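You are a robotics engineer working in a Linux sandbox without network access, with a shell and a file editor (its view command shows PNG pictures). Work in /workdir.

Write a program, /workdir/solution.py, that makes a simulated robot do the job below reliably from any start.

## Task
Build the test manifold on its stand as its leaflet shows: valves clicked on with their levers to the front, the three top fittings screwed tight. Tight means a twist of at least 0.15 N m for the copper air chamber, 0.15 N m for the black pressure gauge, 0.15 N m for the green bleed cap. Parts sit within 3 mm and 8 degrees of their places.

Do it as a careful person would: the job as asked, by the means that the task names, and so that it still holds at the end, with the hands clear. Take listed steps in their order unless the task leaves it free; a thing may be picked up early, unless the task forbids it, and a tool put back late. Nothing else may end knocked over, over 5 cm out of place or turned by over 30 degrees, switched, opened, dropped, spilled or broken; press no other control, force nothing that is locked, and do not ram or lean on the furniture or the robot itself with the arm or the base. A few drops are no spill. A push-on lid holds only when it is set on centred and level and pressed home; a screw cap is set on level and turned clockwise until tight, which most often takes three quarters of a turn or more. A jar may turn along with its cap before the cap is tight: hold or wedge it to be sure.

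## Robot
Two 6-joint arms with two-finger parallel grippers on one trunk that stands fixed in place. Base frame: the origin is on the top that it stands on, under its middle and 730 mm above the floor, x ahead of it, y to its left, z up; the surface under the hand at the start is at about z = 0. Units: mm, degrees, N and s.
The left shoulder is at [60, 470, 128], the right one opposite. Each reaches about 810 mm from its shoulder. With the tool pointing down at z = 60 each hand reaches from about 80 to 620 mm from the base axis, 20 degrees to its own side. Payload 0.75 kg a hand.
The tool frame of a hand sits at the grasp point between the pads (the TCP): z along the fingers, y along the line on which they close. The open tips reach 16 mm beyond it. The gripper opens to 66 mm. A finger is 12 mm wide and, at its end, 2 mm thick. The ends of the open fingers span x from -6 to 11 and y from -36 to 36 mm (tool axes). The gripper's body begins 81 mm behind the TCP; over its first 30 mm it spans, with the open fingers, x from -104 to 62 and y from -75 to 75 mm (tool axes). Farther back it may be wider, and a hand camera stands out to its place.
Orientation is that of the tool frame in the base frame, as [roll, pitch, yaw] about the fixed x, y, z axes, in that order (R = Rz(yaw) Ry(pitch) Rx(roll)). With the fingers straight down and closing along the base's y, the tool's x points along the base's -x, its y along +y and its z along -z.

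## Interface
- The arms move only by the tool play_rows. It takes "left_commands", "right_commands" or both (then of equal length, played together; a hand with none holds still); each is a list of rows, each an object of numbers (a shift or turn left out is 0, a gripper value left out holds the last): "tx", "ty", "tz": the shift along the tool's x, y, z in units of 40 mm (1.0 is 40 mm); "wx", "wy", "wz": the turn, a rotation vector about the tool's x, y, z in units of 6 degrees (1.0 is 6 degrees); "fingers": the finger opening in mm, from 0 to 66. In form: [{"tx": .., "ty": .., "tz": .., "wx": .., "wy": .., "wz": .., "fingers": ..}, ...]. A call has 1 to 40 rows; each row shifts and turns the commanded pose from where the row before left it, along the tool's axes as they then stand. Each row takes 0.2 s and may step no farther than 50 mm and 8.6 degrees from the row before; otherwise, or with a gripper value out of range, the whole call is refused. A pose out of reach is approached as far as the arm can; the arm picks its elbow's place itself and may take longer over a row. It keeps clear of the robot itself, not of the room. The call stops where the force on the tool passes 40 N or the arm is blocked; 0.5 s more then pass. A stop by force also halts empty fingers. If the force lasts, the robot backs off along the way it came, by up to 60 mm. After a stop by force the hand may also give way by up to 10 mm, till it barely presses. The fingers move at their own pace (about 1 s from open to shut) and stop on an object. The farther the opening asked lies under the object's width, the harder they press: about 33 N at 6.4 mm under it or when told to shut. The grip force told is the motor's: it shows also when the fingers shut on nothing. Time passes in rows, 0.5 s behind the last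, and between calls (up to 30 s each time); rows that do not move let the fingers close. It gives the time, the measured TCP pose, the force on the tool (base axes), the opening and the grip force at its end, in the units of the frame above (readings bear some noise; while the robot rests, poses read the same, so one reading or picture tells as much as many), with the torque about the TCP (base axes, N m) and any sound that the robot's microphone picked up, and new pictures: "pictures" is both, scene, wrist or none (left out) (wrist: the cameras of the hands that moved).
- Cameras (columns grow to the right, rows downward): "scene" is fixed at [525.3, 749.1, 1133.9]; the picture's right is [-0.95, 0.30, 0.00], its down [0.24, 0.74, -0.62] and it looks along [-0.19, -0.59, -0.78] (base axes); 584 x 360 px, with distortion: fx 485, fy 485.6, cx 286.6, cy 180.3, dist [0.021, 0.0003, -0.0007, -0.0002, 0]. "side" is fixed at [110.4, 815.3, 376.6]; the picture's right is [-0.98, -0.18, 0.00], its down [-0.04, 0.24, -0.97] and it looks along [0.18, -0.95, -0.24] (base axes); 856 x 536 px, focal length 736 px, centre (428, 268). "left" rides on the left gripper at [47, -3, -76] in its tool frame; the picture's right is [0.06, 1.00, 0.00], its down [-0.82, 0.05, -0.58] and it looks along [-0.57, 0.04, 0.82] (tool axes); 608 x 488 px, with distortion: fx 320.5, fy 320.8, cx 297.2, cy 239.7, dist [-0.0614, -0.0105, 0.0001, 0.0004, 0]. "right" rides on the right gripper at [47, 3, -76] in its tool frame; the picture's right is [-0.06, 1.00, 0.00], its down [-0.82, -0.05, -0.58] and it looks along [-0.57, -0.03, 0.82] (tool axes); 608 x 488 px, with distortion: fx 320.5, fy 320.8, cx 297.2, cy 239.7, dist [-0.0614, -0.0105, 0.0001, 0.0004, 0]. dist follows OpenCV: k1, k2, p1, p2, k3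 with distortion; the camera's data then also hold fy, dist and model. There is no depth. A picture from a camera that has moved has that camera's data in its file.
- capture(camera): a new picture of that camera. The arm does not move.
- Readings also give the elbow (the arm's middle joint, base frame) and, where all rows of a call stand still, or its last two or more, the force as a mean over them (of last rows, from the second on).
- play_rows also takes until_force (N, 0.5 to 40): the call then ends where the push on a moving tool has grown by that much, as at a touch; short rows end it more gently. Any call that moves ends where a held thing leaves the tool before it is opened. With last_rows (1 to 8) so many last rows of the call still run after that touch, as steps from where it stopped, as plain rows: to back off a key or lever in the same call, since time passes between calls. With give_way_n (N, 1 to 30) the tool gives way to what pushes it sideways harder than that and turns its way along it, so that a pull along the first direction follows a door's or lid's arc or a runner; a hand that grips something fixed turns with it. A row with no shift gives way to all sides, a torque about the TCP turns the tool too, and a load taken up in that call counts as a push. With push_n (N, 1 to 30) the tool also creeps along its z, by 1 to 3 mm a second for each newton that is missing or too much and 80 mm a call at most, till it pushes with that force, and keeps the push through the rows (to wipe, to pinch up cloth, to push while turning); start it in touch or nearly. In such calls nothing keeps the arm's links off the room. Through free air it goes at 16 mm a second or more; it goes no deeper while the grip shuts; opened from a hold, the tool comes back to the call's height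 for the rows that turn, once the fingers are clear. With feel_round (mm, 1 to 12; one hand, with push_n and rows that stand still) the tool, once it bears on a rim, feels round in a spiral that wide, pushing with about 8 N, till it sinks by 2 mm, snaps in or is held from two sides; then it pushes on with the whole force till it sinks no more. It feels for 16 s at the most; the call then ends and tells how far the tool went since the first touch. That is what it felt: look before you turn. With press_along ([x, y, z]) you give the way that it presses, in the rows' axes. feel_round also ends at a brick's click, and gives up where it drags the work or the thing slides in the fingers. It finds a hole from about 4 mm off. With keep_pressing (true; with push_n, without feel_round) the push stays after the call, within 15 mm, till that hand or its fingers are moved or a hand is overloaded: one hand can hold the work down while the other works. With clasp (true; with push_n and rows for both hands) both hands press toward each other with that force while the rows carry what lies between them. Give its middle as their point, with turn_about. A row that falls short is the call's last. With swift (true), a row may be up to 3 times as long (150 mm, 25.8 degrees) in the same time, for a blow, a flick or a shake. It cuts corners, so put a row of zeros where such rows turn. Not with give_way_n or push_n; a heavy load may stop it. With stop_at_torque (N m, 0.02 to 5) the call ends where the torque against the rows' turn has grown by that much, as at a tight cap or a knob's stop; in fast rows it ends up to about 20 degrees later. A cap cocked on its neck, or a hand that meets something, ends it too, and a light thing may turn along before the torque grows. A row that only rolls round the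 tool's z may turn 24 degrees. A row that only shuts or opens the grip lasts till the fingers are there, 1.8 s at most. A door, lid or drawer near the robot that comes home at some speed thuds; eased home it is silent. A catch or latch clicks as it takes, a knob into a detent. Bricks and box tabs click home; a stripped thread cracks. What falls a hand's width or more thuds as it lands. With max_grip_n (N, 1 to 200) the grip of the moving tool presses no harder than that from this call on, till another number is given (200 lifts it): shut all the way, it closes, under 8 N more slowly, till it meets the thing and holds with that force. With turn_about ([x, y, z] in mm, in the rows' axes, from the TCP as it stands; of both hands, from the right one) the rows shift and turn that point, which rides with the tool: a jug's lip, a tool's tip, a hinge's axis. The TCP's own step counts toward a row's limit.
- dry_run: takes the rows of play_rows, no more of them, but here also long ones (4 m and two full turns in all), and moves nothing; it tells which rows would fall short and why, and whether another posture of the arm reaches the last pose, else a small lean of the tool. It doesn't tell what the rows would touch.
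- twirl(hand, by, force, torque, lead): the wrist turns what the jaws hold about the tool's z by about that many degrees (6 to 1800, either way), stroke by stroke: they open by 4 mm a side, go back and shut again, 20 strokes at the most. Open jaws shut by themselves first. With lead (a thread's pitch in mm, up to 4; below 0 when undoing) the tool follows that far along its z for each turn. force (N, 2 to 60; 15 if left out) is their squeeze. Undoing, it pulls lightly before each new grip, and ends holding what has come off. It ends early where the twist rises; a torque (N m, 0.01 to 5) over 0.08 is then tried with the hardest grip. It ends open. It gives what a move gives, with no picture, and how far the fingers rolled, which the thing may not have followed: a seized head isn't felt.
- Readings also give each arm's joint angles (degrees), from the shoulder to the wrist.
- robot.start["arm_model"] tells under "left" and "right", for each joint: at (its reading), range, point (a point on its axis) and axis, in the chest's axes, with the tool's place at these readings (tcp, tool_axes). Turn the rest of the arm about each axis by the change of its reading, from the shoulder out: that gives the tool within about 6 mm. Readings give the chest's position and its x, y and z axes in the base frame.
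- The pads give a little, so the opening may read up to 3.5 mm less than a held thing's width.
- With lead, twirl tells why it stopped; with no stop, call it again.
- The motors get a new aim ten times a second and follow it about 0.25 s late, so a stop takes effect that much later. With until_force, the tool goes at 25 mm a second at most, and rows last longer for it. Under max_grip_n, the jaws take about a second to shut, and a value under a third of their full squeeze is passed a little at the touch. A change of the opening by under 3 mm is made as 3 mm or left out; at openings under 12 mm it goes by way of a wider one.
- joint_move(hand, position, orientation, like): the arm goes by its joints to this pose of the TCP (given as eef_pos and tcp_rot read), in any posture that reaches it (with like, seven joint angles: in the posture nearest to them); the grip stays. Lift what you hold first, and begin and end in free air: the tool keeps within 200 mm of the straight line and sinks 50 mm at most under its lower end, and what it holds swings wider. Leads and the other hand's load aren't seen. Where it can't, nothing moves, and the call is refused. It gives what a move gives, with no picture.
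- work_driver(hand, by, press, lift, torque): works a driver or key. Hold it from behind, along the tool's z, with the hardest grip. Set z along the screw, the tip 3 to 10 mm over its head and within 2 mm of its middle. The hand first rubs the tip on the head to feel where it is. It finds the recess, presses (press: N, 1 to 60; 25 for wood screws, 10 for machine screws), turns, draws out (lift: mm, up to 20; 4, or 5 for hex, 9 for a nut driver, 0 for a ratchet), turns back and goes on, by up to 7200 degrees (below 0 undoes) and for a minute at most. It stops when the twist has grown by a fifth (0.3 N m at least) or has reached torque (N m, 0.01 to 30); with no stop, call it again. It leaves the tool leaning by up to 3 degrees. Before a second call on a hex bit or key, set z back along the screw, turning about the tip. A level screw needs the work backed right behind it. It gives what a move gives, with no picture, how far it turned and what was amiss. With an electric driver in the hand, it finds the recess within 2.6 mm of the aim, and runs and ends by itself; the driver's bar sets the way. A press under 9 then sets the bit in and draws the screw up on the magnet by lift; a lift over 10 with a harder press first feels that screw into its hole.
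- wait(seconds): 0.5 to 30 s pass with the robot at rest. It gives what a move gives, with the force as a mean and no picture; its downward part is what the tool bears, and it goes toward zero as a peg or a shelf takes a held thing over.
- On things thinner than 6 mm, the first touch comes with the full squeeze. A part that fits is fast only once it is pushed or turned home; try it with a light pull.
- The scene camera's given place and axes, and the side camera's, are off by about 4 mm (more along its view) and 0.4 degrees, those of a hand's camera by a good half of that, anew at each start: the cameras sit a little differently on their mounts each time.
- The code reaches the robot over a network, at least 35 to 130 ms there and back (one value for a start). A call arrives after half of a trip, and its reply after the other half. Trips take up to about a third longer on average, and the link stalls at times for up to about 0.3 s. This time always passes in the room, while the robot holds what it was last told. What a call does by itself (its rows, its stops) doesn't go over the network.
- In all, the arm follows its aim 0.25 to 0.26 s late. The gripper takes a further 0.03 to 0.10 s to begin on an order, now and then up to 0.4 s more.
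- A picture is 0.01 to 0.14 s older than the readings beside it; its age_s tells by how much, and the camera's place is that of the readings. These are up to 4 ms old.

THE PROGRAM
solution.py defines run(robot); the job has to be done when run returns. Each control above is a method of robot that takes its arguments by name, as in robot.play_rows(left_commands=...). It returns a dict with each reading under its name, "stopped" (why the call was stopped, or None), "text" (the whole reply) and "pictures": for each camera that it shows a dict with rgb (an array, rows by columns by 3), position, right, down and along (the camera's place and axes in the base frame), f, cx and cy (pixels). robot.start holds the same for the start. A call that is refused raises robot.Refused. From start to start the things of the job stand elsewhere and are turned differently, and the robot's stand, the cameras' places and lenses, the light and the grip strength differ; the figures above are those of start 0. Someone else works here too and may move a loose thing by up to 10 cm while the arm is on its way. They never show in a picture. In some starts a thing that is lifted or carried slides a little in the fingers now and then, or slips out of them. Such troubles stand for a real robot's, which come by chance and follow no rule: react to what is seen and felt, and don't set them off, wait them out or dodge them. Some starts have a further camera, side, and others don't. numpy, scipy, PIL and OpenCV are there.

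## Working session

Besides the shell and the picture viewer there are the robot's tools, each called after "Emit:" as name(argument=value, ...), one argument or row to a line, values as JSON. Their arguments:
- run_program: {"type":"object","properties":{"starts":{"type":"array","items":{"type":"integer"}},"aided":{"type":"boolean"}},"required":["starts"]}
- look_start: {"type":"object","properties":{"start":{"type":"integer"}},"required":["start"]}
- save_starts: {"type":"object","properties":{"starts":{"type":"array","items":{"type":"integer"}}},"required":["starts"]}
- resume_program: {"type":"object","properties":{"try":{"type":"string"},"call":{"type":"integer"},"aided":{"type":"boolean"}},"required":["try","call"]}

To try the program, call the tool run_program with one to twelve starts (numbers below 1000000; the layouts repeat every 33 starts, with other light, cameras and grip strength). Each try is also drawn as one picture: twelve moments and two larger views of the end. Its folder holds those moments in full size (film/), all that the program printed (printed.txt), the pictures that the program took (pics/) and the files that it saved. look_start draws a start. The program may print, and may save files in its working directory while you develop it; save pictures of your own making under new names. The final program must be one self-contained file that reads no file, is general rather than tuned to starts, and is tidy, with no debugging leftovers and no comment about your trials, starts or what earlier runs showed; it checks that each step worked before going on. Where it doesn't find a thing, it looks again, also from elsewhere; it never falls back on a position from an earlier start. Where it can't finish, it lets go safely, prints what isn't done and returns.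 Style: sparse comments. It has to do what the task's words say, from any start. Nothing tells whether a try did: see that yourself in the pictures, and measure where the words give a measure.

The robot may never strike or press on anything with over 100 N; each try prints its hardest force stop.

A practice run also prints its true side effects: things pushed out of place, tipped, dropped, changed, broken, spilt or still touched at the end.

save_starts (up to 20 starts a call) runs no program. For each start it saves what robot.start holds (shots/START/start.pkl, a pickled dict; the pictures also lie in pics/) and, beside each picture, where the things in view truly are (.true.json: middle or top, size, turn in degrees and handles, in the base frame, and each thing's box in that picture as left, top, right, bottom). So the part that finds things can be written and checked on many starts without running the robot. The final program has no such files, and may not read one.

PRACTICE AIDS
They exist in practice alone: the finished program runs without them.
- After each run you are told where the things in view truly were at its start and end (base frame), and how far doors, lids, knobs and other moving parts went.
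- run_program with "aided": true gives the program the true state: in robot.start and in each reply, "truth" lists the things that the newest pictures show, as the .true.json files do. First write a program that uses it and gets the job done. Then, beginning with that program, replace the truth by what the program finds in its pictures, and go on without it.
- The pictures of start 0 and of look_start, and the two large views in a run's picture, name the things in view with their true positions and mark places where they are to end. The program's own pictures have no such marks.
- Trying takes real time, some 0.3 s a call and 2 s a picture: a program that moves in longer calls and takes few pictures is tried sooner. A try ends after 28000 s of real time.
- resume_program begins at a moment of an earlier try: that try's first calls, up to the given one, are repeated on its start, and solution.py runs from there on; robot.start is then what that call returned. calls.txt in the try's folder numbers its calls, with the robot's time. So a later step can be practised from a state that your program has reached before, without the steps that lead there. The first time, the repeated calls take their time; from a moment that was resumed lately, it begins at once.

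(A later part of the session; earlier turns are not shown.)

```bash
cd /workdir; cat src/h_world.py src/m_job.py
```

```text
# ---------------------------------------------------------------- what is known

ARM_DOUBT = np.r_[1.0, 0.3, 0.3, 3.0, 2.5, 3.0, 5, 5, 3, [0.7] * 3, [0.25] * 3]
WOBBLE = spread(0.45, 0.12)
MODEL_ERROR = spread(0.2, 0.3)
NUDGED = spread(6, 6, 2, 8, 8, 12)


def carry(R, origin, point):
    """Takes a twist about origin, in axes R, to the same about point in base axes."""
    return np.block([[R, np.radians(np.cross(R.T, point - origin)).T], [np.zeros((3, 3)), R]])


class Thing:
    def __init__(self, name, kinds, slot):
        self.name, self.sort, self.slot = name, name.split()[0], slice(slot, slot + 6)
        self.free_kind = kinds[self.sort]
        self.round = self.sort in ('pipe', 'sleeve') + FITTINGS
        spins = turns(24) if self.round else (0, 180) if self.sort == 'header' else (0,)
        flips = (0, 180) if self.sort in ('pipe', 'sleeve') else (0,)
        self.symmetries = np.array([frame(rz(a) @ rx(b)) for a in spins for b in flips])
        self.local, self.holder, self.seated, self.fast = None, None, False, False
        self.grasp, self.gap, self.last_seen, self.right_way_up = None, 0.0, None, 0.0

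    @property
    def kind(self):
        return squeezed_sleeve(round(self.holder.gap)) if self.holder and self.sort == 'sleeve' else self.free_kind

    @property
    def pose(self):
        return self.local if self.holder is None else self.holder.pose @ self.local


class World:
    """A Kalman filter over both arms' errors and all things' poses, fed by the hand cameras."""

    def __init__(self, robot):
        self.robot, self.kinds = robot, make_kinds()
        self.arms = {side: Arm(robot, side) for side in SHOULDER}
        self.slots = {'left': 0, 'right': 21}
        names = ['stand', 'pipe 1', 'pipe 2', 'pipe 3', 'header', 'red', 'yellow', 'blue',
                 'chamber', 'gauge', 'cap', 'sleeve 1', 'sleeve 2']
        self.things = {name: Thing(name, self.kinds, 42 + 6 * k) for k, name in enumerate(names)}
        self.stand = self.things['stand']
        self.cov = np.zeros((42 + 6 * len(names),) * 2)
        self.wood, self.last_q, self.boards, self.table = {}, {}, [], None
        self.left, self.right = self.arms['left'], self.arms['right']
        self.left.mate, self.right.mate = self.right, self.left
        for side, arm in self.arms.items():
            k = self.slots[side]
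            self.cov[k:k + 15, k:k + 15] = np.diag(ARM_DOUBT ** 2)
            self.cov[k + 15:k + 21, k + 15:k + 21] = WOBBLE
            self.last_q[side] = arm.q
            self.find_mount(arm, robot.start['pictures'][side])
        self.put(self.stand, frame(None, (340, -145, 0)), spread(30, 45, 0.01, 0.01, 0.01, 2))

    def find_mount(self, arm, shot):
        """Where the camera sits on the hand, from the fingers' edges."""
        photo, shape = Photo(shot), Shape()
        self.wood[arm.side] = photo.wood
        photo.pose = inv(arm.pose) @ photo.told
        for k in (1, -1):
            shift = k * arm.gap / 2 * EY - photo.pose[:3, 3]
            shape.block(FINGER * (1, k, 1) + shift, DARK).rod(3, 26, 15, HIDDEN, (20, 0, -53) + shift, k * EY)
            shape.block(corners((-25, 24), (3 * k, 26 * k), (-75, -46)) + shift, HIDDEN)
        T, shape = frame(None, photo.pose[:3, 3]), shape.done()
        fit = max((Fit(shape, [photo], shifted(T, d), T, spread(2.3, 0.25), (14, 14, 10, 8, 6, 4, 3, 3))
                   for d in [np.zeros(3), *4.5 * sphere_points(12)]), key=Fit.worth)
        trace('mount', arm.side, fit)
        arm.mount = T @ inv(fit.pose) @ photo.pose

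    def known(self):
        return [thing for thing in self.things.values() if thing.local is not None]

    def lost(self):
        return [thing for thing in self.things.values() if thing.local is None]

    @property
    def obstacles(self):
        return FIXTURES if self.table is None else self.table.solids

    def lose(self, thing):
        thing.last_seen, thing.seated, thing.fast = thing.pose[:3, 3] * (1, 1, 0), False, False
        thing.right_way_up = 0.0
        self.put(thing, None, spread(0))

    def put(self, thing, local, cov, holder=None, ties=None):
        """Gives a thing a new place; ties tell how that place moves with the other unknowns."""
        thing.local, thing.holder = local, holder
        ties = np.zeros((6, len(self.cov))) if ties is None else ties
        shared = ties @ self.cov
        self.cov[thing.slot], self.cov[:, thing.slot] = shared, shared.T
        self.cov[thing.slot, thing.slot] = shared @ ties.T + cov

    def put_on(self, anchor, thing, pose, cov):
        ties = np.zeros((6, len(self.cov)))
        ties[:, anchor.slot] = carry(np.eye(3), anchor.pose[:3, 3], pose[:3, 3])
        self.put(thing, pose, cov, ties=ties)

    def put_down(self, thing, cov):
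        self.put(thing, thing.pose, cov, ties=self.tool_rates(thing.holder, thing.holder.q, thing.pose[:3, 3]))

    def loosen(self, thing, cov):
        self.cov[thing.slot, thing.slot] += cov

    def tool_rates(self, arm, q, point):
        T, axes, points = chain(arm.side, q + arm.offsets)
        A, k = np.zeros((6, len(self.cov))), self.slots[arm.side]
        A[:, k:k + 6] = np.vstack([np.radians(np.cross(axes, point - points - arm.base)).T, axes.T])
        A[:3, k + 6:k + 9] = np.eye(3)
        A[:, k + 15:k + 21] = carry(np.eye(3), T[:3, 3], point)
        return A

    def rates(self, photo, thing):
        """How the thing's pose, seen from the photo's camera, moves with each unknown."""
        arm, point = photo.arm, thing.pose[:3, 3]
        A, k = -self.tool_rates(arm, photo.q, point), self.slots[arm.side]
        A[:, k + 9:k + 15] = -carry(arm.pose_at(photo.q)[:3, :3], photo.pose[:3, 3], point)
        if thing.holder is None:
            A[:, thing.slot] = np.eye(6)
        else:
            A += self.tool_rates(thing.holder, thing.holder.q, point)
            A[:, thing.slot] = carry(thing.holder.pose[:3, :3], point, point)
        return A

    def correct(self, step):
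        for side, arm in self.arms.items():
            d = step[self.slots[side]:]
            arm.offsets, arm.base, arm.wobble = arm.offsets + d[:6], arm.base + d[6:9], arm.wobble + d[15:21]
            arm.mount = moved(arm.mount, d[9:15])
        for thing in self.known():
            thing.local = moved(thing.local, step[thing.slot])

    def fade(self, arm, q):
        """The part of an arm's error that no model holds fades as the arm moves away."""
        keep = math.exp(-norm(q - self.last_q[arm.side]) / 25)
        s = slice(self.slots[arm.side] + 15, self.slots[arm.side] + 21)
        arm.wobble, self.last_q[arm.side] = arm.wobble * keep, q
        self.cov[s] *= keep
        self.cov[:, s] *= keep
        self.cov[s, s] += (1 - keep ** 2) * WOBBLE

    def develop(self, arm, shot):
        photo = Photo(shot, level=self.wood[arm.side])
        other = arm.mate
        photo.arm, photo.q, photo.gap = arm, arm.q, arm.gap
        photo.beside = other.q, other.gap
        self.fade(other, other.q)
        self.recall(photo)
        for shape, T in photo.screens[:2]:
            photo.blank_out(shape, T, photo.map)
        photo.left = photo.map.copy()
        if not any(thing.holder is other for thing in self.known()):
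            for shape, T in photo.screens[2:]:
                photo.blank_out(shape, T, photo.left)
        return photo

    def recall(self, photo):
        self.fade(photo.arm, photo.q)
        self.aim(photo)

    def aim(self, photo):
        """Sets the photo's camera, and the hands that hide things from it, by the present estimate."""
        own, far = photo.arm.pose_at(photo.q), photo.arm.mate.pose_at(photo.beside[0])
        photo.pose = own @ photo.arm.mount
        photo.screens = [(shape, T @ frame(None, k * gap / 2 * EY)) for T, gap in ((own, photo.gap), (far, photo.beside[1]))
                         for k, shape in FINGER_SCREENS.items()] + [(HAND_SCREEN, far)]

    def around(self, thing, T):
        scene = [(t.kind.shape, t.pose) for t in self.known() if t is not thing] + self.boards
        return [(shape, U) for shape, U in scene if norm(U[:3, 3] - T[:3, 3]) < 150 + shape.radius]

    def in_view(self, photo, thing):
        """The share of a thing that a photo should show."""
        cloud = thing.kind.skin
        X = apply(inv(photo.pose) @ thing.pose, cloud[::1 + len(cloud) // 60])
        shown = (X[:, 2] > 25) & photo.within(photo.to_pixels(X))
        if shown.any():
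            shown &= photo.cast(photo.screens + self.around(thing, thing.pose), unit(X))[0] > np.linalg.norm(X, axis=1) - 3
        return float(shown.mean())

    def measure(self, photo, thing, leeway=0 * EYE6):
        """Fits the thing in the photo, near to where it is expected."""
        A, kind, mean = self.rates(photo, thing), thing.kind, thing.pose
        cov = A @ self.cov @ A.T + A[:, thing.slot] @ leeway @ A[:, thing.slot].T + MODEL_ERROR
        doubt = math.sqrt(np.trace(cov[:3, :3]) + np.trace(cov[3:, 3:]) * (kind.shape.radius / 100) ** 2)
        pixels = doubt * photo.f[0] / max(norm(mean[:3, 3] - photo.pose[:3, 3]), 100)
        starts = [mean]
        if pixels > 7:
            poses = moved(mean, draws(cov, 2000 if pixels > 30 else 400))
            near = np.linalg.inv(np.linalg.inv(cov) + np.linalg.inv(spread(8, 8)))
            starts = [polish(kind, [photo], poses[kind.evidence(photo, poses)[0].argmax()], near)[0], mean]
        reaches, others = (10, 7, 5, 4, 3, 3) if pixels > 3.5 else (5, 4, 3, 3), self.around(thing, mean)
        best = max((Fit(kind.shape, [photo], T, mean, cov, reaches, others) for T in starts), key=Fit.worth)
        axis = best.pose[:3, 2]
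        steps = int(min(4, math.sqrt(axis @ cov[3:, 3:] @ axis) / 2.4)) * (thing.sort in VALVES)
        spun = [moved(best.pose, np.r_[0, 0, 0, 6 * k * axis]) for k in range(-steps, steps + 1) if k]
        return max([best] + [Fit(kind.shape, [photo], T, mean, cov, (7, 5, 4, 3), others) for T in spun], key=Fit.worth)

    def absorb(self, photo, thing, fit):
        blunt = np.linalg.inv(np.eye(6) + fit.info @ MODEL_ERROR)
        info, pull = blunt @ fit.info, blunt @ fit.pull
        camera, total = photo.pose, np.zeros(len(self.cov))
        for _ in range(3):
            back = camera @ inv(photo.pose)
            A = np.kron(np.eye(2), back[:3, :3]) @ self.rates(photo, thing)
            gain = self.cov @ A.T @ np.linalg.inv(np.eye(6) + info @ A @ self.cov @ A.T)
            step = gain @ (pull - info @ (twist_from(fit.pose, back @ thing.pose) - A @ total))
            self.correct(step - total)
            self.aim(photo)
            total = step
        self.cov -= gain @ info @ A @ self.cov
        self.cov = (self.cov + self.cov.T) / 2

    def observe(self, photo, thing, leeways=()):
        """Takes in what the photo shows of the thing; False if it is not there, None if out of sight."""
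        if self.in_view(photo, thing) < 0.2:
            return None
        fit, taken = self.measure(photo, thing), 0 * EYE6
        for leeway in leeways:
            if fit.share < 0.8 or fit.surprise > 3:
                wider = self.measure(photo, thing, leeway)
                if wider.worth() > 1.25 * fit.worth() + 2 or (fit.surprise > 4 and wider.worth() > 0.9 * fit.worth()):
                    fit, taken = wider, leeway
        trace('observe', thing.name + '*' * bool(taken.any()), fit)
        if fit.points < 12:
            return None
        if fit.share < (0.38 if thing.sort == 'sleeve' else 0.45) or fit.surprise > 6:
            return False
        self.loosen(thing, taken)
        self.absorb(photo, thing, fit)
        return True

    def turn_over(self, photo, thing):
        """Only its lever tells a valve's ends apart. True if it is now taken to be the other way up."""
        if thing.sort not in VALVES or thing.fast:
            return False
        P, key = apply(inv(photo.pose) @ thing.pose, LEVER_ENDS), thing.kind.keys[0]
        scene = photo.screens + self.around(thing, thing.pose)
        this, other = (photo.cast(scene + [(thing.kind.shape, thing.pose @ frame(rx(a)))], unit(P))[1] == key for a in (0, 180))
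        thing.right_way_up += np.mean(EVIDENCE[photo.cells_at(P, photo.map), key] * (1.0 * this - other))
        trace('lever', thing.name, np.mean(EVIDENCE[photo.cells_at(P, photo.map), key] * (1.0 * this - other)), np.mean(this != other), thing.right_way_up)
        if thing.right_way_up > -0.3:
            thing.right_way_up = min(thing.right_way_up, 1.0)
            return False
        thing.local, thing.right_way_up = thing.local @ frame(rx(180)), 0.3
        return True

    def observe_built(self, photo, but=None):
        for thing in self.known():
            if thing is not but and (thing is self.stand or thing.seated):
                self.observe(photo, thing)

    def check_loose(self, photo):
        """Gives up the places of loose parts that the photo shows to be gone."""
        for thing in self.known():
            near = norm(thing.pose[:3, 3] - photo.pose[:3, 3]) < 380
            if near and thing is not self.stand and thing.holder is None and not thing.seated:
                score, seen = thing.kind.evidence(photo, thing.pose[None])
                if score[0] < 0.3 * seen[0] and self.in_view(photo, thing) > 0.7 \
                        and self.observe(photo, thing, [NUDGED]) is False:
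                    trace('gone', thing.name)
                    self.lose(thing)

    def calibrate(self, photos):
        """Fixes the stand and each arm's errors, beginning with the clearest picture; True if both arms saw it."""
        saw = set()
        for arm in self.right, self.left:
            def clearness(photo):
                self.recall(photo)
                return self.measure(photo, self.stand).worth() if self.in_view(photo, self.stand) > 0.6 else 0

            for photo in sorted((photo for photo in photos if photo.arm is arm), key=clearness, reverse=True):
                self.recall(photo)
                if self.observe(photo, self.stand):
                    saw.add(arm)
        return len(saw) == 2

    def refine(self, photos, things):
        for photo in photos:
            self.recall(photo)
            for thing in things:
                if self.observe(photo, thing):
                    self.turn_over(photo, thing)

    def judge(self, thing, photos, T):
        kind = thing.kind
        views = sorted(photos, key=lambda photo: -kind.evidence(photo, T[None])[1][0])[:4]
        fit = Fit(kind.shape, views, T, T, spread(6, 15), (7, 5, 4, 3, 3), self.around(thing, T))
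        score, seen = evidence(kind, photos, fit.pose[None])[:, 0]
        fit.paint, fit.merit = score / max(seen, 1), score * fit.share ** 0.5
        trace('find', thing.name, fit)
        return fit

    def find(self, thing, photos, cells):
        """Searches the photos for a thing whose place is not known."""
        kind, fits, dark = thing.kind, [], DARK in thing.kind.keys
        cells = cells & ~(dark & by_robot(GRID))
< truncated lines 300-395 >
...               trace('TROUBLE', repr(mishap))
                self.recover(mishap)
        raise Trouble(str(last))

    def recover(self, mishap):
        print('Mishap:', mishap)
        for arm in sorted(self.world.arms.values(), key=lambda arm: self.hands.load(arm) is not None):
            with contextlib.suppress(*self.mishaps):
                self.hands.withdraw(arm)

    def look_round(self, aside):
        photos = []
        for side, stops in SURVEY.items():
            arm = self.world.arms[side]
            for x, y, z, yaw, tilt in stops:
                with contextlib.suppress(Trouble):
                    self.hands.go(arm, arm.joints_for(frame(rz(yaw) @ ry(tilt) @ DOWN, (x, y + aside, z))), 66)
                    photos.append(self.hands.snap(arm))
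        return photos

    def survey(self):
        for aside in (0, -40, 40):
            photos = self.look_round(aside)
            if self.world.calibrate(photos):
                self.world.chart(photos)
                self.world.find_lost(photos)
                trace('survey', photos)
                return
        raise Trouble('the stand is not to be found')

    def goal(self, step, thing):
        entry, lean, _ = SEATS[thing.sort]
        if thing.sort in FITTINGS and HEADER in self.placed:
            return Goal(thing, self.placed[HEADER], inv(place_of(HEADER)) @ place_of(step), thing.symmetries, entry, lean)
        return Goal(thing, self.world.stand, place_of(step), thing.symmetries, entry, lean)

    def ghosts(self, steps):
        """The parts of these steps, as they will stand."""
        return [(self.world.kinds[step[0]].shape, self.world.stand.pose @ place_of(step)) for step in steps]

    def loose(self):
        return [thing for thing in self.world.known() if thing is not self.world.stand and not thing.seated]

    def distance(self, thing, steps):
        return clearance(self.ghosts(steps), apply(thing.pose, thing.kind.skin), limit=200.0)

    def free_spot(self, thing):
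        """A goal on the bare table, well away from everything."""
        world, kind = self.world, thing.free_kind
        steady = kind.rests[(kind.rests[:, 2, 3] < 40)]
        ways = (steady[:, None] @ thing.symmetries).reshape(-1, 4, 4)
        rest = ways[(ways[:, 2, :3] @ thing.pose[2, :3] - ways[:, 2, 3] / 100).argmax()]
        inside = ndimage.distance_transform_edt(world.table.sure) * CELL > kind.shape.radius + 25
        spots = GRID[::3, ::3][inside[::3, ::3]]
        poses = np.array([frame(rz(yaw), spot) for spot in spots for yaw in turns(4, 180)])
        X = apply(rest, kind.skin[::1 + len(kind.skin) // 40]) @ poses[:, :3, :3].transpose(0, 2, 1) + poses[:, None, :3, 3]
        places = poses[:, :3, 3]
        score = clearance(Room(world, world.right, [thing], []).solids, X, limit=55.0)
        score += 0.4 * clearance(self.ghosts(STEPS), X, limit=130.0) - 0.02 * np.linalg.norm(places - thing.pose[:3, 3], axis=1)
        score -= np.interp(places[:, 0], (0, 160, 330, 600), (70, 0, 0, 14))
        for side in ['right'] + ['left'] * int(norm(thing.pose[:2, 3] - SHOULDER['right'][:2]) > 580):
            score -= np.maximum(np.abs(np.linalg.norm((places - SHOULDER[side])[:, :2], axis=1) - 370) - 170, 0)
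        spot = shifted(poses[(score + RNG.uniform(0, 4, len(score))).argmax()], rest[2, 3] * EZ)
        variants = np.concatenate([frame(rz(yaw) @ rest[:3, :3]) @ thing.symmetries for yaw in (0, 180)])
        trace('spot', thing.name, spot[:3, 3], score.max())
        return Goal(thing, world.stand, inv(world.stand.pose) @ spot, variants)

    def put_aside(self, thing, goal=None):
        self.locate([thing])
        goal = goal or self.free_spot(thing)
        seating = Seating(self.hands, goal, self.hands.fetch(self.hands.planner(goal)))
        seating.hover()
        seating.look()
        seating.lower(0)
        if not self.hands.sight(seating.release(), thing):
            self.hands.confirm(thing)

    def make_room(self):
        """Moves the parts that are in the manifold's way, or that it would fence in."""
        for thing in sorted(self.loose(), key=lambda thing: -thing.pose[2, 3]):
            if thing.local is None or thing.sort in VALVES or self.distance(thing, STEPS) > 190:
                continue
            k = max(k for k, step in enumerate(STEPS) if step[0] == thing.sort)
            costs = (Planner(self.world, self.goal(STEPS[k], thing), more=self.ghosts(STEPS[:n])).pick[0] for n in (k, 0))
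            if self.distance(thing, STEPS) < 12 or next(costs) > min(next(costs) + 0.9, 9):
                with contextlib.suppress(Trouble):
                    self.attempt(self.put_aside, thing)

    def locate(self, things):
        """Searches till one of these parts has a known place; other lost ones are sought only near by."""
        for thing in self.world.lost():
            if thing.local is None and thing.last_seen is not None:
                self.hands.search(thing, 1)
        if all(thing.local is None for thing in things):
            self.hands.search(things[0])
        if all(thing.local is None for thing in things):
            raise Trouble(f'no {things[0].sort} is to be found')

    def choose(self, step):
        things = [thing for thing in self.world.things.values() if thing.sort == step[0] and not thing.seated]
        self.locate(things)
        for thing in self.loose():
            if thing.holder is not None and thing not in things:
                self.put_aside(thing)
        known = [thing for thing in things if thing.local is not None]
        chosen = min(known, key=lambda thing: (thing.holder is None, self.distance(thing, [step])))
        for thing in self.loose():
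            if thing is not chosen and self.distance(thing, [step]) < 8:
                self.put_aside(thing)
        return chosen

    def in_place(self, step, thing, lenient=False):
        goal, lenient = self.goal(step, thing), lenient or self.rounds[step] > 3 or step in TOP
        beside, above, turn = goal.error()
        trace('error', goal.thing.name, beside, above, turn)
        return beside < 3.5 + 2 * lenient and abs(above) < 4.5 and turn < (7.5 if lenient else 4.5 if goal.clicks else 6)

    def assume(self, step):
        """Takes a part to be in its place, give or take its play."""
        goal = self.goal(step, self.placed[step])
        self.world.put_on(goal.anchor, goal.thing, goal.pose, spread(*PLAY[step[0]]))
        goal.thing.seated = True

    def inspect(self, step, thing, photo):
        """Sees that a part is where it belongs."""
        if not (self.hands.sight(photo, thing) and self.in_place(step, thing)):
            self.hands.confirm(thing, 25)
            if not self.in_place(step, thing):
                raise Trouble(f'the {thing.name} is not in its place')
        self.placed[step] = thing
        self.assume(step)

    def prepare(self, goal):
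        """A planner for the goal. Where the way is hard, the part or a neighbour is first moved if that helps."""
        thing, planner = goal.thing, self.hands.planner(goal)
        if thing.holder is not None or planner.pick[0] < (4.2 if thing.sort in FITTINGS else 3.2):
            return planner
        options = [(planner.pick[0], None)]
        for other in self.loose():
            if norm(other.pose[:3, 3] - thing.pose[:3, 3]) < 55 + other.kind.shape.radius and other.sort != 'pipe':
                spot, lying = self.free_spot(other), other.local
                cost = 1 + (other is not thing) + self.hands.planner(spot).pick[0]
                if cost + 0.5 < planner.pick[0]:
                    other.local = spot.pose @ spot.variants[0]
                    options.append((cost + self.hands.planner(goal).pick[0], spot))
                    other.local = lying
        spot = min(options, key=lambda option: option[0])[1]
        if spot is None:
            return planner
        self.put_aside(spot.thing, spot)
        return self.hands.planner(goal)

    def set_on(self, goal):
        """Fetches a part and starts it on its seat."""
        thing = goal.thing
        thing.fast = False
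        try:
            seating = Seating(self.hands, goal, self.hands.fetch(self.prepare(goal)))
        except Cramped:
            if thing.holder is not None:
                self.put_aside(thing)
            raise
        seating.hover()
        trace('checkpoint', 'hover')
        seating.enter()
        return seating

    def install(self, step):
        hands, thing = self.hands, self.choose(step)
        goal = self.goal(step, thing)
        beside, above, turn = goal.error()
        begun = thing.holder is None and beside < (8 if thing.fast else 5.5) and -6 < above < goal.entry - 3 and turn < 30
        if begun and (thing.fast or not (goal.clicks or goal.threaded)) and self.in_place(step, thing):
            return self.inspect(step, thing, hands.view(thing.pose[:3, 3], [], 190, 25))
        self.rounds[step] += begun
        try:
            seating = Seating(hands, goal, hands.take_in_place(goal)) if begun else self.set_on(goal)
            seating.lower(4 if thing.fast else SEATS[thing.sort][2], -9 if goal.clicks else -4)
        finally:
            self.note_click(goal)
        if goal.threaded and not thing.fast:
            if seating.rise < THREAD / 5 and not begun:
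                seating.lift(HOVER)
                return self.find_thread(thing)
            twist = Screwing(seating, 3).run()
            thing.fast = twist > 0
            self.assume_top()
            if thing.fast:
                print(f'The {thing.name} is {"tight" if twist >= ENOUGH else "not tight"}: {twist:.2f} N m')
        photo = seating.release()
        self.note_click(goal)
        if thing.fast or not (goal.clicks or goal.threaded):
            return self.inspect(step, thing, photo)
        hands.sight(photo, thing)
        if goal.threaded:
            return self.find_thread(thing)
        hands.confirm(thing, 25)
        raise Trouble(f'the {thing.name} has not clicked')

    def note_click(self, goal):
        for arm in self.world.arms.values():
            if goal.clicks and 'snap' in arm.sounds and goal.thing.local is not None:
                goal.thing.fast = True
                print(f'The {goal.thing.name} valve has clicked on')
            arm.sounds = ''

    def find_thread(self, thing):
        """A fitting takes only on its own nipple, so the header has to be turned unless another has taken."""
        trace('no thread', thing.name)
        print(f'The {thing.name} finds no thread')
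        if any(step in self.placed for step in TOP):
            return self.put_aside(thing)
        header = self.placed.pop(HEADER)
        header.local, header.symmetries, header.seated = header.local @ frame(rz(180)), header.symmetries[:1], False

    def assume_top(self):
        for step in STEPS[3:]:
            if step in self.placed:
                self.assume(step)

    def review(self):
        """Looks over what is built, and takes back the steps that have come undone."""
        world, sights = self.world, []
        middle = apply(world.stand.pose, (0, 0, 0.6 * max(step[2] for step in self.placed)))
        photos = [self.hands.view(middle, sights, 250, slope) for slope in (20, 20, 55)[:2 + (HEADER in self.placed)]]
        self.assume_top()
        seen = {step: [] for step in STEPS if step in self.placed}
        for photo in photos:
            world.recall(photo)
            world.observe(photo, world.stand)
            for step in seen:
                seen[step].append(world.observe(photo, self.placed[step], [NUDGED]))
            trace('photo', photo, 'review')
        trace('truth')
        for step in seen:
            thing = self.placed[step]
            if (False in seen[step] and True not in seen[step]) or not self.in_place(step, thing, True):
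                thing.seated = False
                del self.placed[step]
                with contextlib.suppress(Trouble):
                    self.inspect(step, thing, self.hands.view(thing.pose[:3, 3], [], 190, 20))

    def offset(self, step):
        return norm((self.placed[step].pose - self.world.stand.pose @ place_of(step))[:2, 3])

    def centre(self):
        """Lifts the header a little by a fitting and sets it down again where it belongs."""
        step = max(TOP, key=lambda step: self.offset(step) + 0.8 * (step[1] == 0))
        thing = self.placed[step]
        goal = Goal(thing, self.world.stand, place_of(step), thing.symmetries, 0, 24)
        try:
            seating = Seating(self.hands, goal, self.hands.take_in_place(goal))
            goal.place = shifted(goal.place, seating.rise * EZ)
            seating.lift(7)
            seating.peck()
            seating.release()
        except self.mishaps as mishap:
            self.recover(mishap)
        self.assume_top()

    def left_to_do(self):
        steps = [step for step in STEPS if step not in self.placed]
        valves = [self.world.things[step[0]] for step in steps if step[0] in VALVES]
        first = [thing.sort for thing in valves if thing.local is not None and self.distance(thing, STEPS) < 40]
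        return sorted(steps, key=lambda step: step[0] not in first)

    def build(self):
        self.make_room()
        failures = 0
        for _ in range(5 * len(STEPS)):
            if not self.left_to_do():
                break
            step = self.left_to_do()[0]
            try:
                self.install(step)
                self.hands.tried.clear()
                failures = 0
                trace('checkpoint', 'step%d' % len(self.placed))
            except self.mishaps as mishap:
                trace('TROUBLE', repr(mishap))
                failures += 1
                if failures > 2 * TRIES:
                    raise
                self.recover(mishap)
            if failures % 4 == 3:
                self.empty_hands()
            if (failures % 4 == 3 and self.placed) or (step in self.placed and len(self.placed) >= 8):
                with contextlib.suppress(Trouble):
                    self.attempt(self.review)
        for k in range(5):
            if self.left_to_do() or max(map(self.offset, TOP)) < 1.7 + 0.2 * k:
                break
            self.centre()
            self.attempt(self.review)

    def empty_hands(self):
        for thing in self.loose():
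            if thing.holder is not None:
                with contextlib.suppress(Trouble):
                    self.attempt(self.put_aside, thing)

    def leave(self):
        self.empty_hands()
        for arm in self.world.arms.values():
            with contextlib.suppress(Trouble):
                self.attempt(self.hands.park, arm)


def run(robot):
    job = Job(robot)
    try:
        job.survey()
        job.build()
    except Exception as mishap:
        print('Stopped:', mishap)
    job.leave()
    for sort, y, _ in job.left_to_do():
        print(f'Not done: {sort} at {y:.0f} mm along the stand')
```

```bash
cd /workdir; cat src/k_hands.py src/l_build.py
```

```text
# ---------------------------------------------------------------- handling

PARK = {'left': frame(rz(-30) @ DOWN, (230, 340, 270)), 'right': frame(rz(30) @ DOWN, (230, -400, 270))}
SIGHT = unit(vec(-1, 0, 1))
SEARCH_SPOTS = corners((160, 330, 490), (-460, -280, -100, 80, 240), (0,))
FOAM_GRIP = 4


def play_in_fingers(local, axis, amount):
    """How a held part may have slid, swung and rolled."""
    A, along, across = carry(np.eye(3), PAD, local[:3, 3]), local[:3, :3] @ axis, min(amount, 2.5)
    slide, roll = np.r_[amount * along, 0, 0, 0], np.r_[0, 0, 0, 3 * amount * along]
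    swings = spread(across, 0.1 * amount, across, 0.4 * amount, 2.5 * amount, 0.4 * amount)
    return A @ (swings + np.outer(slide, slide) + np.outer(roll, roll)) @ A.T


class Hands:
    """Moves, looks, grasps and handovers, each of them checked."""

    def __init__(self, world):
        self.world, self.tried = world, []

    def load(self, arm):
        return next((thing for thing in self.world.known() if thing.holder is arm), None)

    def check(self, arm):
        thing, stopped = self.load(arm), arm.stopped
        if thing is not None and (stopped or arm.gap < thing.gap - 4):
            arm.wait_for_fingers()
            thing.gap = arm.gap
            if arm.gap < 9:
                self.world.lose(thing)
                raise Trouble(f'the {thing.name} slipped out')
        if stopped:
            raise Trouble(f'the {arm.side} arm was stopped: {stopped}')

    def go(self, arm, q, fingers=None):
        if q is None:
            raise Trouble('out of reach')
        stops = [q] if np.abs(q - arm.q).max() < 1 else Room(self.world, arm).route(q, max(arm.gap, fingers or 0))
        if stops is None:
            raise Trouble('no free way')
        arm.play([stop for stop in stops for _ in range(3)][:-2], fingers=fingers, step=45 if self.load(arm) is None else 30)
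        self.check(arm)

    def park(self, arm):
        if apart(arm.pose, PARK[arm.side])[0] > 25:
            self.go(arm, arm.joints_for(PARK[arm.side]))

    def slide(self, arm, T, step=15):
        path = arm.line(arm.pose, T)
        if path is None:
            raise Trouble('out of reach')
        arm.play(path[1:], step=step)
        self.check(arm)

    def settle(self, arm, T, tolerance, step=10):
        """Slides to a pose and corrects what is left; raises if something is in the way."""
        run_up = between(T, arm.pose, 7 / max(apart(arm.pose, T)[0], 7))
        self.slide(arm, T, step)
        for _ in range(3):
            path = [arm.joints_for(U) for U in (run_up, run_up, T)]
            if max(apart(arm.pose, T)) < tolerance or apart(arm.pose, T)[0] > 9 or any(q is None for q in path):
                break
            arm.play(path, step=8)
            self.check(arm)
        if apart(arm.pose, T)[0] > 4:
            raise Trouble(f'the {arm.side} hand met something')

    def retreat(self, arm, way, far):
        """Slides along a direction, as far as the arm's reach allows."""
        for share in (1, 0.7, 0.45, 0.25):
            T = shifted(arm.pose, share * far * way)
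            if arm.line(arm.pose, T, 1) is not None:
                return self.slide(arm, T, 10)

    def withdraw(self, arm):
        """Brings a hand out of a tight place after a step has failed."""
        arm.ease()
        if self.load(arm) is not None and self.load(arm).fast:
            self.world.put_down(self.load(arm), spread(2, 3))
        if self.load(arm) is None and arm.grip > 1.5 and arm.gap > 5:
            arm.fingers(max(arm.gap + 2 * SPARE, 40 if arm.gap > 20 else 0))
        for _ in range(3):
            if Room(self.world, arm).gaps([arm.q], arm.gap)[0] > 12:
                break
            if self.load(arm) is None:
                return self.retreat(arm, -arm.pose[:3, 2], BACK)
            self.retreat(arm, EZ, 35)

    # looking

    def snap(self, arm):
        reply = arm.send([arm.aim], picture=True)
        return self.world.develop(arm, reply['pictures'][arm.side])

    def view(self, point, sights, far=230, slope=65):
        return self.snap(self.vantage(point, sights, far, slope))

    def vantage(self, point, sights, far, slope, more_solids=()):
        """Aims a free hand's camera at a point, from a side that is not yet among the sights; gives the arm."""
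        options = []
        for arm in self.world.arms.values():
            for yaw, tip, more in itertools.product(turns(12), (-40, -20, 0, 20, 35), (0, 60, 140)):
                R = rz(yaw) @ ry(tip) @ DOWN
                sight = R @ SIGHT
                T = frame(R, point - (far + more) * sight - R @ arm.mount[:3, 3])
                q = None if self.load(arm) is not None or T[2, 3] < 135 else arm.joints_for(T, 6)
                if q is not None:
                    cost = strain_of(q) + np.abs(q - arm.q).sum() / 500 + more / 130 + abs(45 + tip - slope) / 50
                    cost += RNG.uniform(0, 0.2) + 2 * sum(max(0, 1 - angle(sight, old) / 55) for old in sights)
                    options.append((cost, arm, q, sight, far + more))
        for _, arm, q, sight, reach in sorted(options, key=lambda option: option[0])[:80]:
            parked = arm_solids(arm.mate, arm.mate.joints_for(PARK[arm.mate.side]), 66)
            room = Room(self.world, arm, [self.load(arm.mate)], parked if self.load(arm.mate) is None else None)
            room.solids += more_solids
            if room.gaps([q], 66)[0] > 25 and clearance(room.solids, point - np.outer(np.arange(70, reach, 15), sight)) > 12:
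                if self.load(arm.mate) is None:
                    self.park(arm.mate)
                self.go(arm, q, 66)
                sights.append(sight)
                return arm
        raise Trouble('no place to look from')

    def sight(self, photo, thing):
        """Measures a loose part, along with what is built."""
        self.world.observe_built(photo, thing)
        return self.measure(photo, thing, [NUDGED])

    def measure(self, photo, thing, leeways):
        seen = self.world.observe(photo, thing, leeways)
        trace('photo', photo, 'load' if thing.holder else 'sight')
        if seen and self.world.turn_over(photo, thing):
            raise Trouble(f'the {thing.name} valve is the other way up')
        return seen

    def confirm(self, thing, slope=65):
        """Looks at a part from other sides; gives up its place if it is not there."""
        sights = []
        if not any(self.sight(self.view(thing.pose[:3, 3], sights, 190, slope), thing) for _ in range(2)):
            self.world.lose(thing)
            raise Trouble(f'the {thing.name} is not where it was')

    def search(self, thing, patience=99):
        """Looks for what is lost, beginning where this part was last seen."""
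        world, spots = self.world, list(SEARCH_SPOTS)
        if thing.last_seen is None:
            spots = [spot for spot in world.table.unexplained() if spot[1] < 320] + spots
        else:
            spots = [thing.last_seen] + sorted(spots, key=lambda spot: norm(spot - thing.last_seen))
        for spot in spots[:patience]:
            photos, sights = [], []
            with contextlib.suppress(Trouble):
                for _ in range(3 if spot is spots[0] else 2):
                    photos.append(self.view(spot + 20 * EZ, sights, 280))
                    world.observe(photos[-1], world.stand)
                    world.check_loose(photos[-1])
            if photos:
                world.find_lost(photos)
                for photo in photos:
                    trace('photo', photo, 'search')
            if thing.local is not None:
                return

    def see_load(self, thing, photo, slight=0.6):
        """Measures how a held part sits in the fingers."""
        slightly, *widely = (play_in_fingers(thing.local, thing.grasp.axis, amount) for amount in (slight, 4, 12))
        self.world.loosen(thing, slightly)
        return self.measure(photo, thing, widely)

    # grasping

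    def take_hold(self, arm, thing, grasp):
        foam = thing.sort == 'sleeve'
        arm.fingers(0, max_grip_n=FOAM_GRIP if foam else 200)
        arm.wait_for_fingers()
        trace('grip', thing.name, grasp.width, arm.gap, arm.grip)
        if not grasp.width - (14 if foam else 7) < arm.gap < grasp.width + 5:
            if arm.gap < 9 and thing.holder is None and not thing.fast:
                self.world.lose(thing)
            raise Trouble(f'the {thing.name} was missed')
        local = inv(arm.pose) @ thing.pose
        middle = apply(local, apply(grasp.pose, PAD))
        axis, across = local[:3, :3] @ grasp.axis, local[:3, :3] @ grasp.pose[:3, 1]
        turn = swing(across, EY) if grasp.flat else swing(axis, axis * (1, 0, 1))
        local = shifted(turned(local, turn, middle), -middle[1] * EY)
        if thing.round:
            local[:3, 0], local[:3, 1] = np.cross(EY, local[:3, 2]), EY
        self.world.put(thing, local, play_in_fingers(local, grasp.axis, 1.4) + spread(0.4, 1), arm)
        thing.grasp, thing.gap, thing.seated = grasp, arm.gap, False

    def take(self, arm, thing, grasp, opening, still_free=lambda: True):
        """Closes a hand on a part that rests somewhere."""
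        world = self.world
        self.tried.append((arm, thing, grasp))
        for again in (False, True):
            self.park(arm.mate)
            T = thing.pose @ grasp.pose
            far = next((far for far in (BACK, 45) if arm.joints_for(backed(T, far), 1) is not None), 35)
            self.go(arm, arm.joints_for(backed(T, far)), opening)
            photo, lost = self.snap(arm), len(world.lost())
            world.loosen(thing, spread(0.5, 1))
            if self.sight(photo, thing) or again:
                break
            self.confirm(thing)
        world.check_loose(photo)
        if len(world.lost()) > lost or not still_free():
            self.tried.pop()
            raise Trouble('things have moved')
        T = thing.pose @ grasp.pose
        self.settle(arm, backed(T, 30), 2.0, 15)
        self.settle(arm, T, 1.2)
        self.take_hold(arm, thing, grasp)

    def hand_over(self, giver, thing, grasp, meeting):
        taker, hold = giver.mate, thing.local
        self.tried.append((taker, thing, grasp))
        self.park(taker)
        self.go(giver, giver.joints_for(meeting @ inv(thing.local)))
        self.see_load(thing, self.snap(giver))
        self.go(taker, taker.joints_for(backed(thing.pose @ grasp.pose, BACK)), grasp.opening)
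        seen = self.see_load(thing, self.snap(taker))
        if apart(hold, thing.local)[0] > 5 or apart(hold, thing.local)[1] > 12:
            raise Trouble(f'the {thing.name} has slid in the fingers')
        self.settle(taker, backed(thing.pose @ grasp.pose, 32), 2.0, 15)
        if not self.see_load(thing, self.snap(taker)) and not seen:
            raise Trouble(f'the {thing.name} is not seen in the hand')
        self.settle(taker, backed(thing.pose @ grasp.pose, 28), 2.0)
        self.settle(taker, thing.pose @ grasp.pose, 1.2, 8)
        opening = thing.grasp.opening
        self.take_hold(taker, thing, grasp)
        giver.fingers(opening)
        self.retreat(giver, -giver.pose[:3, 2], BACK)
        self.check(taker)
        self.see_load(thing, self.snap(giver))
        self.see_load(thing, self.snap(taker))

    def planner(self, goal):
        return Planner(self.world, goal, self.tried)

    def fetch(self, planner):
        """Gets a part into a hand that can set it in; gives the goal's variant for that."""
        thing = planner.thing
        if thing.holder is None:
            cost, arm, grasp, opening = planner.pick
            trace('pick', thing.name, cost, arm and arm.side, grasp and grasp.key)
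            if arm is None:
                raise Cramped(f'there is no way to take the {thing.name}')
            self.take(arm, thing, grasp, opening, lambda: planner.reach_in(arm, grasp)[1] is not None)
            self.retreat(arm, EZ, LIFT)
        self.see_load(thing, self.snap(thing.holder))
        for passes in (2, 2, 1, 0):
            arm, hold = thing.holder, Grasp(inv(thing.local), thing.grasp.width)
            cost, grasp, meeting = planner.onward(arm, hold, passes)
            trace('onward', cost, grasp and grasp.key, hold.pose[:3, 3], hold.pose[:3, 2])
            if cost == np.inf:
                break
            if grasp is None:
                return planner.seat(arm, hold)[1]
            self.hand_over(arm, thing, grasp, meeting)
        raise Cramped(f'there is no way to bring the {thing.name}')

    def take_in_place(self, goal):
        """Takes hold of a part in its seat, a clicked valve by its lever; gives its variant."""
        thing, planner = goal.thing, self.planner(goal)
        planner.grasps = [grasp for grasp in planner.grasps if grasp.flat == (goal.clicks and thing.fast)]
        arm = min(planner.rooms, key=lambda arm: planner.best_final(arm)[0])
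        grasp = planner.best_final(arm)[1]
        if grasp is None:
            raise Trouble(f'there is no way to take the {thing.name}')
        thing.local = thing.local @ inv(goal.nearest()) @ planner.seat(arm, grasp)[1]
        self.take(arm, thing, grasp, grasp.opening)
        return goal.nearest()

# ---------------------------------------------------------------- seating

PECKS = [(0, 0)] * 4 + [tuple(r * rz(a + 20 * r)[:2, 0]) for r, n in ((1.5, 5), (3.0, 9)) for a in turns(n)]
TIGHT, ENOUGH, FREE_TWIST = 0.21, 0.16, 0.07


class Seating:
    """A held part on its way down the line to its seat."""

    def __init__(self, hands, goal, variant):
        self.hands, self.world, self.goal, self.variant = hands, hands.world, goal, variant
        self.thing, self.arm = goal.thing, goal.thing.holder
        self.shift, self.sights, self.soft = np.zeros(3), [], goal.thing.sort == 'sleeve'
        self.free, self.touching = [], False

    def part_at(self, rise):
        return shifted(self.goal.pose @ self.variant, self.shift + rise * EZ)

    def tool_at(self, rise):
        return self.part_at(rise) @ inv(self.thing.local)

    def joints_at(self, rise):
        q = self.arm.joints_for(self.tool_at(rise))
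        if q is None:
            raise Trouble('out of reach')
        return q

    @property
    def rise(self):
        return self.thing.pose[2, 3] - self.goal.pose[2, 3]

    def foot(self):
        down = -self.variant[2, :3]
        return down * (self.thing.kind.shape.cloud @ down).max()

    def miss(self):
        """How far the part's lower end lies beside its line."""
        return (apply(self.thing.pose, self.foot()) - apply(self.part_at(0), self.foot()))[:2]

    def look(self, slight=1.0):
        """Measures the part against what is built; True if a camera that shows it well finds it."""
        seen = []
        for arm in [self.arm.mate] * bool(self.sights) + [self.arm]:
            photo = self.hands.snap(arm)
            self.world.observe_built(photo)
            seen.append(self.hands.see_load(self.thing, photo, 0.1 if any(seen) else slight))
        return any(seen[:1] if self.soft and len(self.sights) < 3 else seen)

    def watch(self):
        """Brings the other hand's camera to where it sees the part and its seat from a new side."""
        arm, entry = self.arm, self.goal.entry
        way = [arm.q] + [arm.joints_for(T) for T in (self.tool_at(entry), self.tool_at(0), backed(self.tool_at(0), BACK))]
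        solids = [solid for q in way if q is not None for solid in arm_solids(arm, q, self.thing.grasp.opening)]
        foot = apply(self.part_at(entry), self.foot())
        sights = [arm.pose[:3, :3] @ SIGHT] + self.sights
        with contextlib.suppress(Trouble):
            self.hands.vantage(foot + 8 * EZ, sights, 200, 15, solids)
        self.sights = sights[1:]

    def look_well(self):
        for _ in range(4):
            if self.look():
                return
            self.watch()
        raise Trouble(f'the {self.thing.name} is not seen in the hand')

    def hover(self):
        self.hands.park(self.arm.mate)
        height = self.goal.entry + HOVER
        self.hands.go(self.arm, self.joints_at(height + 12 * (self.arm.joints_for(self.tool_at(height + 12), 4) is not None)))

    def push(self, force, ahead):
        """Presses straight down from where the part now is, and keeps it over its seat; tells how far it sank."""
        arm, before, entry = self.arm, self.rise, self.goal.entry
        here, q = self.joints_at(before), self.joints_at(before - ahead)
        lag = arm.friction(q) * np.clip((q - here) / ahead / 0.03, -1, 1)
        arm.send([q + sag(arm.side, q) + lag + arm.strain(q, -force * EZ, self.part_at(before)[:3, 3])] * 3, step=5)
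        self.hands.check(arm)
        sunk, level = before - self.rise, self.joints_at(self.rise)
        if sunk > 1.2 and self.rise > entry + 3:
            self.free.append(arm.force[2])
        felt = arm.force[2] > np.median(self.free) + 1.5 if self.free else sunk < 0.8 and self.rise < entry
        self.touching = felt or (self.touching and sunk < 0.8)
        if not self.touching or self.rise > entry - 2:
            arm.aim = arm.aim + 0.4 * (arm.q - level) / max(1, np.abs(arm.q - level).max())
        if not self.touching and not force:
            arm.aim = arm.aim + 1.5 * (level - q) / max(3, abs(ahead - sunk))
        trace('push', force, self.rise, self.miss(), self.thing.pose[:2, 2], arm.force, 'T' if self.touching else '')
        return sunk

    def peck(self):
        """Lowers the part lightly along its line; True if it has gone in."""
        entry, stalls, presses = self.goal.entry, 0, 0
        for _ in range(20):
            gentle = entry + 1 < self.rise < entry + 5.5 and norm(self.miss()) > 1.0 and presses == 0
            ahead = 0.7 if gentle else float(np.clip(self.rise - entry - 3.5, 2.5, 6))
            sunk = self.push(max(0, presses - 1) * (0.7 if self.soft else 1.5), ahead)
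            stalls = 0 if sunk > 0.8 else stalls + (not gentle)
            presses = self.touching * (1 if sunk > 0.8 and not self.soft else presses + 1)
            if self.inside(3.5) or presses > 3 or stalls > 5:
                break
        return self.inside(3.5)

    def inside(self, depth):
        """A sleeve that is borne up only slides in the fingers."""
        return self.rise < self.goal.entry - depth and not (self.soft and self.touching)

    def lift(self, height):
        self.arm.ease()
        self.hands.slide(self.arm, self.tool_at(self.goal.entry + height), 8)
        self.touching = False

    def enter(self):
        """Tries round the seat till the part is both felt and seen to go in."""
        goal, soft = self.goal, self.soft
        for k, offset in enumerate(PECKS):
            self.shift = np.r_[offset, 0]
            trace('peck', offset)
            if not self.sights and k == (0 if soft else 2):
                self.watch()
            self.lift(HOVER if k % 2 == 0 else 8)
            if k % 2 == 0:
                self.look_well()
            if self.peck():
                self.lower(0, -4 if goal.threaded else goal.entry - 11)
                seen = self.look(1.5 if soft else 0.6)
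                trace('entered', self.rise, self.miss())
                if (seen or not self.sights or k > 3) and self.inside(6 if soft else 3) and norm(self.miss()) < 6:
                    return
        raise Trouble(f'the {self.thing.name} does not go in')

    def lower(self, most, depth=-4.0):
        """Feeds the part down its line, with more force only where it sticks."""
        force, stuck = 0, 0
        for _ in range(40):
            if self.rise < depth or (self.goal.clicks and 'snap' in self.arm.sounds):
                break
            sunk = self.push(force, float(np.clip(self.rise - max(depth, 0), 2.0, 4 if self.goal.threaded else 12)))
            stuck = 0 if sunk > 1 else stuck + (1 if self.touching or force else 0.4)
            if force >= most and stuck >= (1 if most > 10 else 2):
                break
            force = min(most, force + 4 * (stuck >= 1))

    def release(self):
        """Lets go, backs off and sees where the part has come to rest."""
        arm, thing = self.arm, self.thing
        arm.ease()
        if thing.holder is arm:
            self.world.put_down(thing, spread(1.5, 3))
        arm.fingers(thing.grasp.opening)
        self.hands.retreat(arm, -arm.pose[:3, 2], BACK)
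        return self.hands.snap(arm)


class Screwing:
    """Turns a fitting that sits on its nipple clockwise, stroke by stroke, till it is tight."""

    def __init__(self, seating, push):
        self.arm, self.goal, self.thing, self.push = seating.arm, seating.goal, seating.thing, push
        self.start, self.opening = seating.tool_at(seating.rise), self.thing.grasp.opening
        self.low, self.high = self.goal.sweep(Room(seating.world, self.arm, [self.thing]), self.start, self.opening, 5)
        self.sink = float(np.clip(seating.rise, 0, THREAD))
        self.at, self.done = 0.0, 0.0
        seating.world.put_down(self.thing, spread(1, 2))

    def turn(self, to, holding=True, **options):
        arm, angles = self.arm, np.linspace(self.at, to, 2 + int(abs(to - self.at) / 8))[1:]
        sunk = np.minimum(self.sink, (self.done + holding * (angles - self.at)) * LEAD / 360)
        path = [arm.joints_for(shifted(self.goal.turned(self.start, a), -z * EZ)) for a, z in zip(angles, sunk)]
        if any(q is None for q in path):
            raise Trouble('out of reach')
        force = -self.push * holding * EZ
        aims = [aim + arm.strain(q, force, self.thing.pose[:3, 3]) for aim, q in zip(arm.aims_for(path), path)]
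        arm.send(aims + aims[-1:] * 2, **options)
        if arm.stopped:
            to = float(np.interp(0, sorted(q[5] - arm.q[5] for q in path), sorted(angles)))
        self.at, self.done = to, self.done + holding * (to - self.at)
        trace('turn', holding, self.at, self.done, self.twist(), arm.torque, arm.force)

    def twist(self):
        axis = self.arm.pose[:3, 2]
        return float(self.arm.torque @ axis / axis[2] - FREE_TWIST / -axis[2])

    def regrip(self):
        arm = self.arm
        arm.fingers(self.opening)
        self.turn(self.low, False)
        if arm.stopped:
            raise Trouble(f'the {arm.side} arm was stopped: {arm.stopped}')
        arm.fingers(0)
        if abs(arm.gap - self.thing.gap) > 5:
            raise Trouble(f'the {self.thing.name} is not on its nipple')

    def tighten(self):
        """Goes on in small steps; gives the twist that is reached, or that stays while the fingers slip."""
        twists = []
        if self.high - self.at < 36:
            self.regrip()
        while len(twists) < 9 and self.at + 4 <= self.high:
            self.turn(self.at + 4)
            twists.append(self.twist())
            if len(twists) > 1 and np.mean(twists[-2:]) > TIGHT:
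                return float(np.mean(twists[-2:]))
            if len(twists) > 3 and np.mean(twists[-3:]) < 0.06:
                return 0.0
        return float(np.mean(twists[-4:]))

    def run(self):
        """Gives the twist at which the fitting has stopped; 0 if it only spins."""
        stops = []
        if self.high - self.low < 36:
            raise Trouble(f'there is no room to turn the {self.thing.name}')
        for _ in range(90):
            if self.done > 4.2 * 360 or len(stops) > 2 or max(stops, default=0) >= ENOUGH:
                break
            if self.high - self.at < 12:
                self.regrip()
            self.turn(self.high, stop_at_torque=0.1)
            if (self.arm.stopped or self.twist() > 0.1) and (twist := self.tighten()) > 0.13:
                stops.append(twist)
        return max(stops, default=0.0)
```

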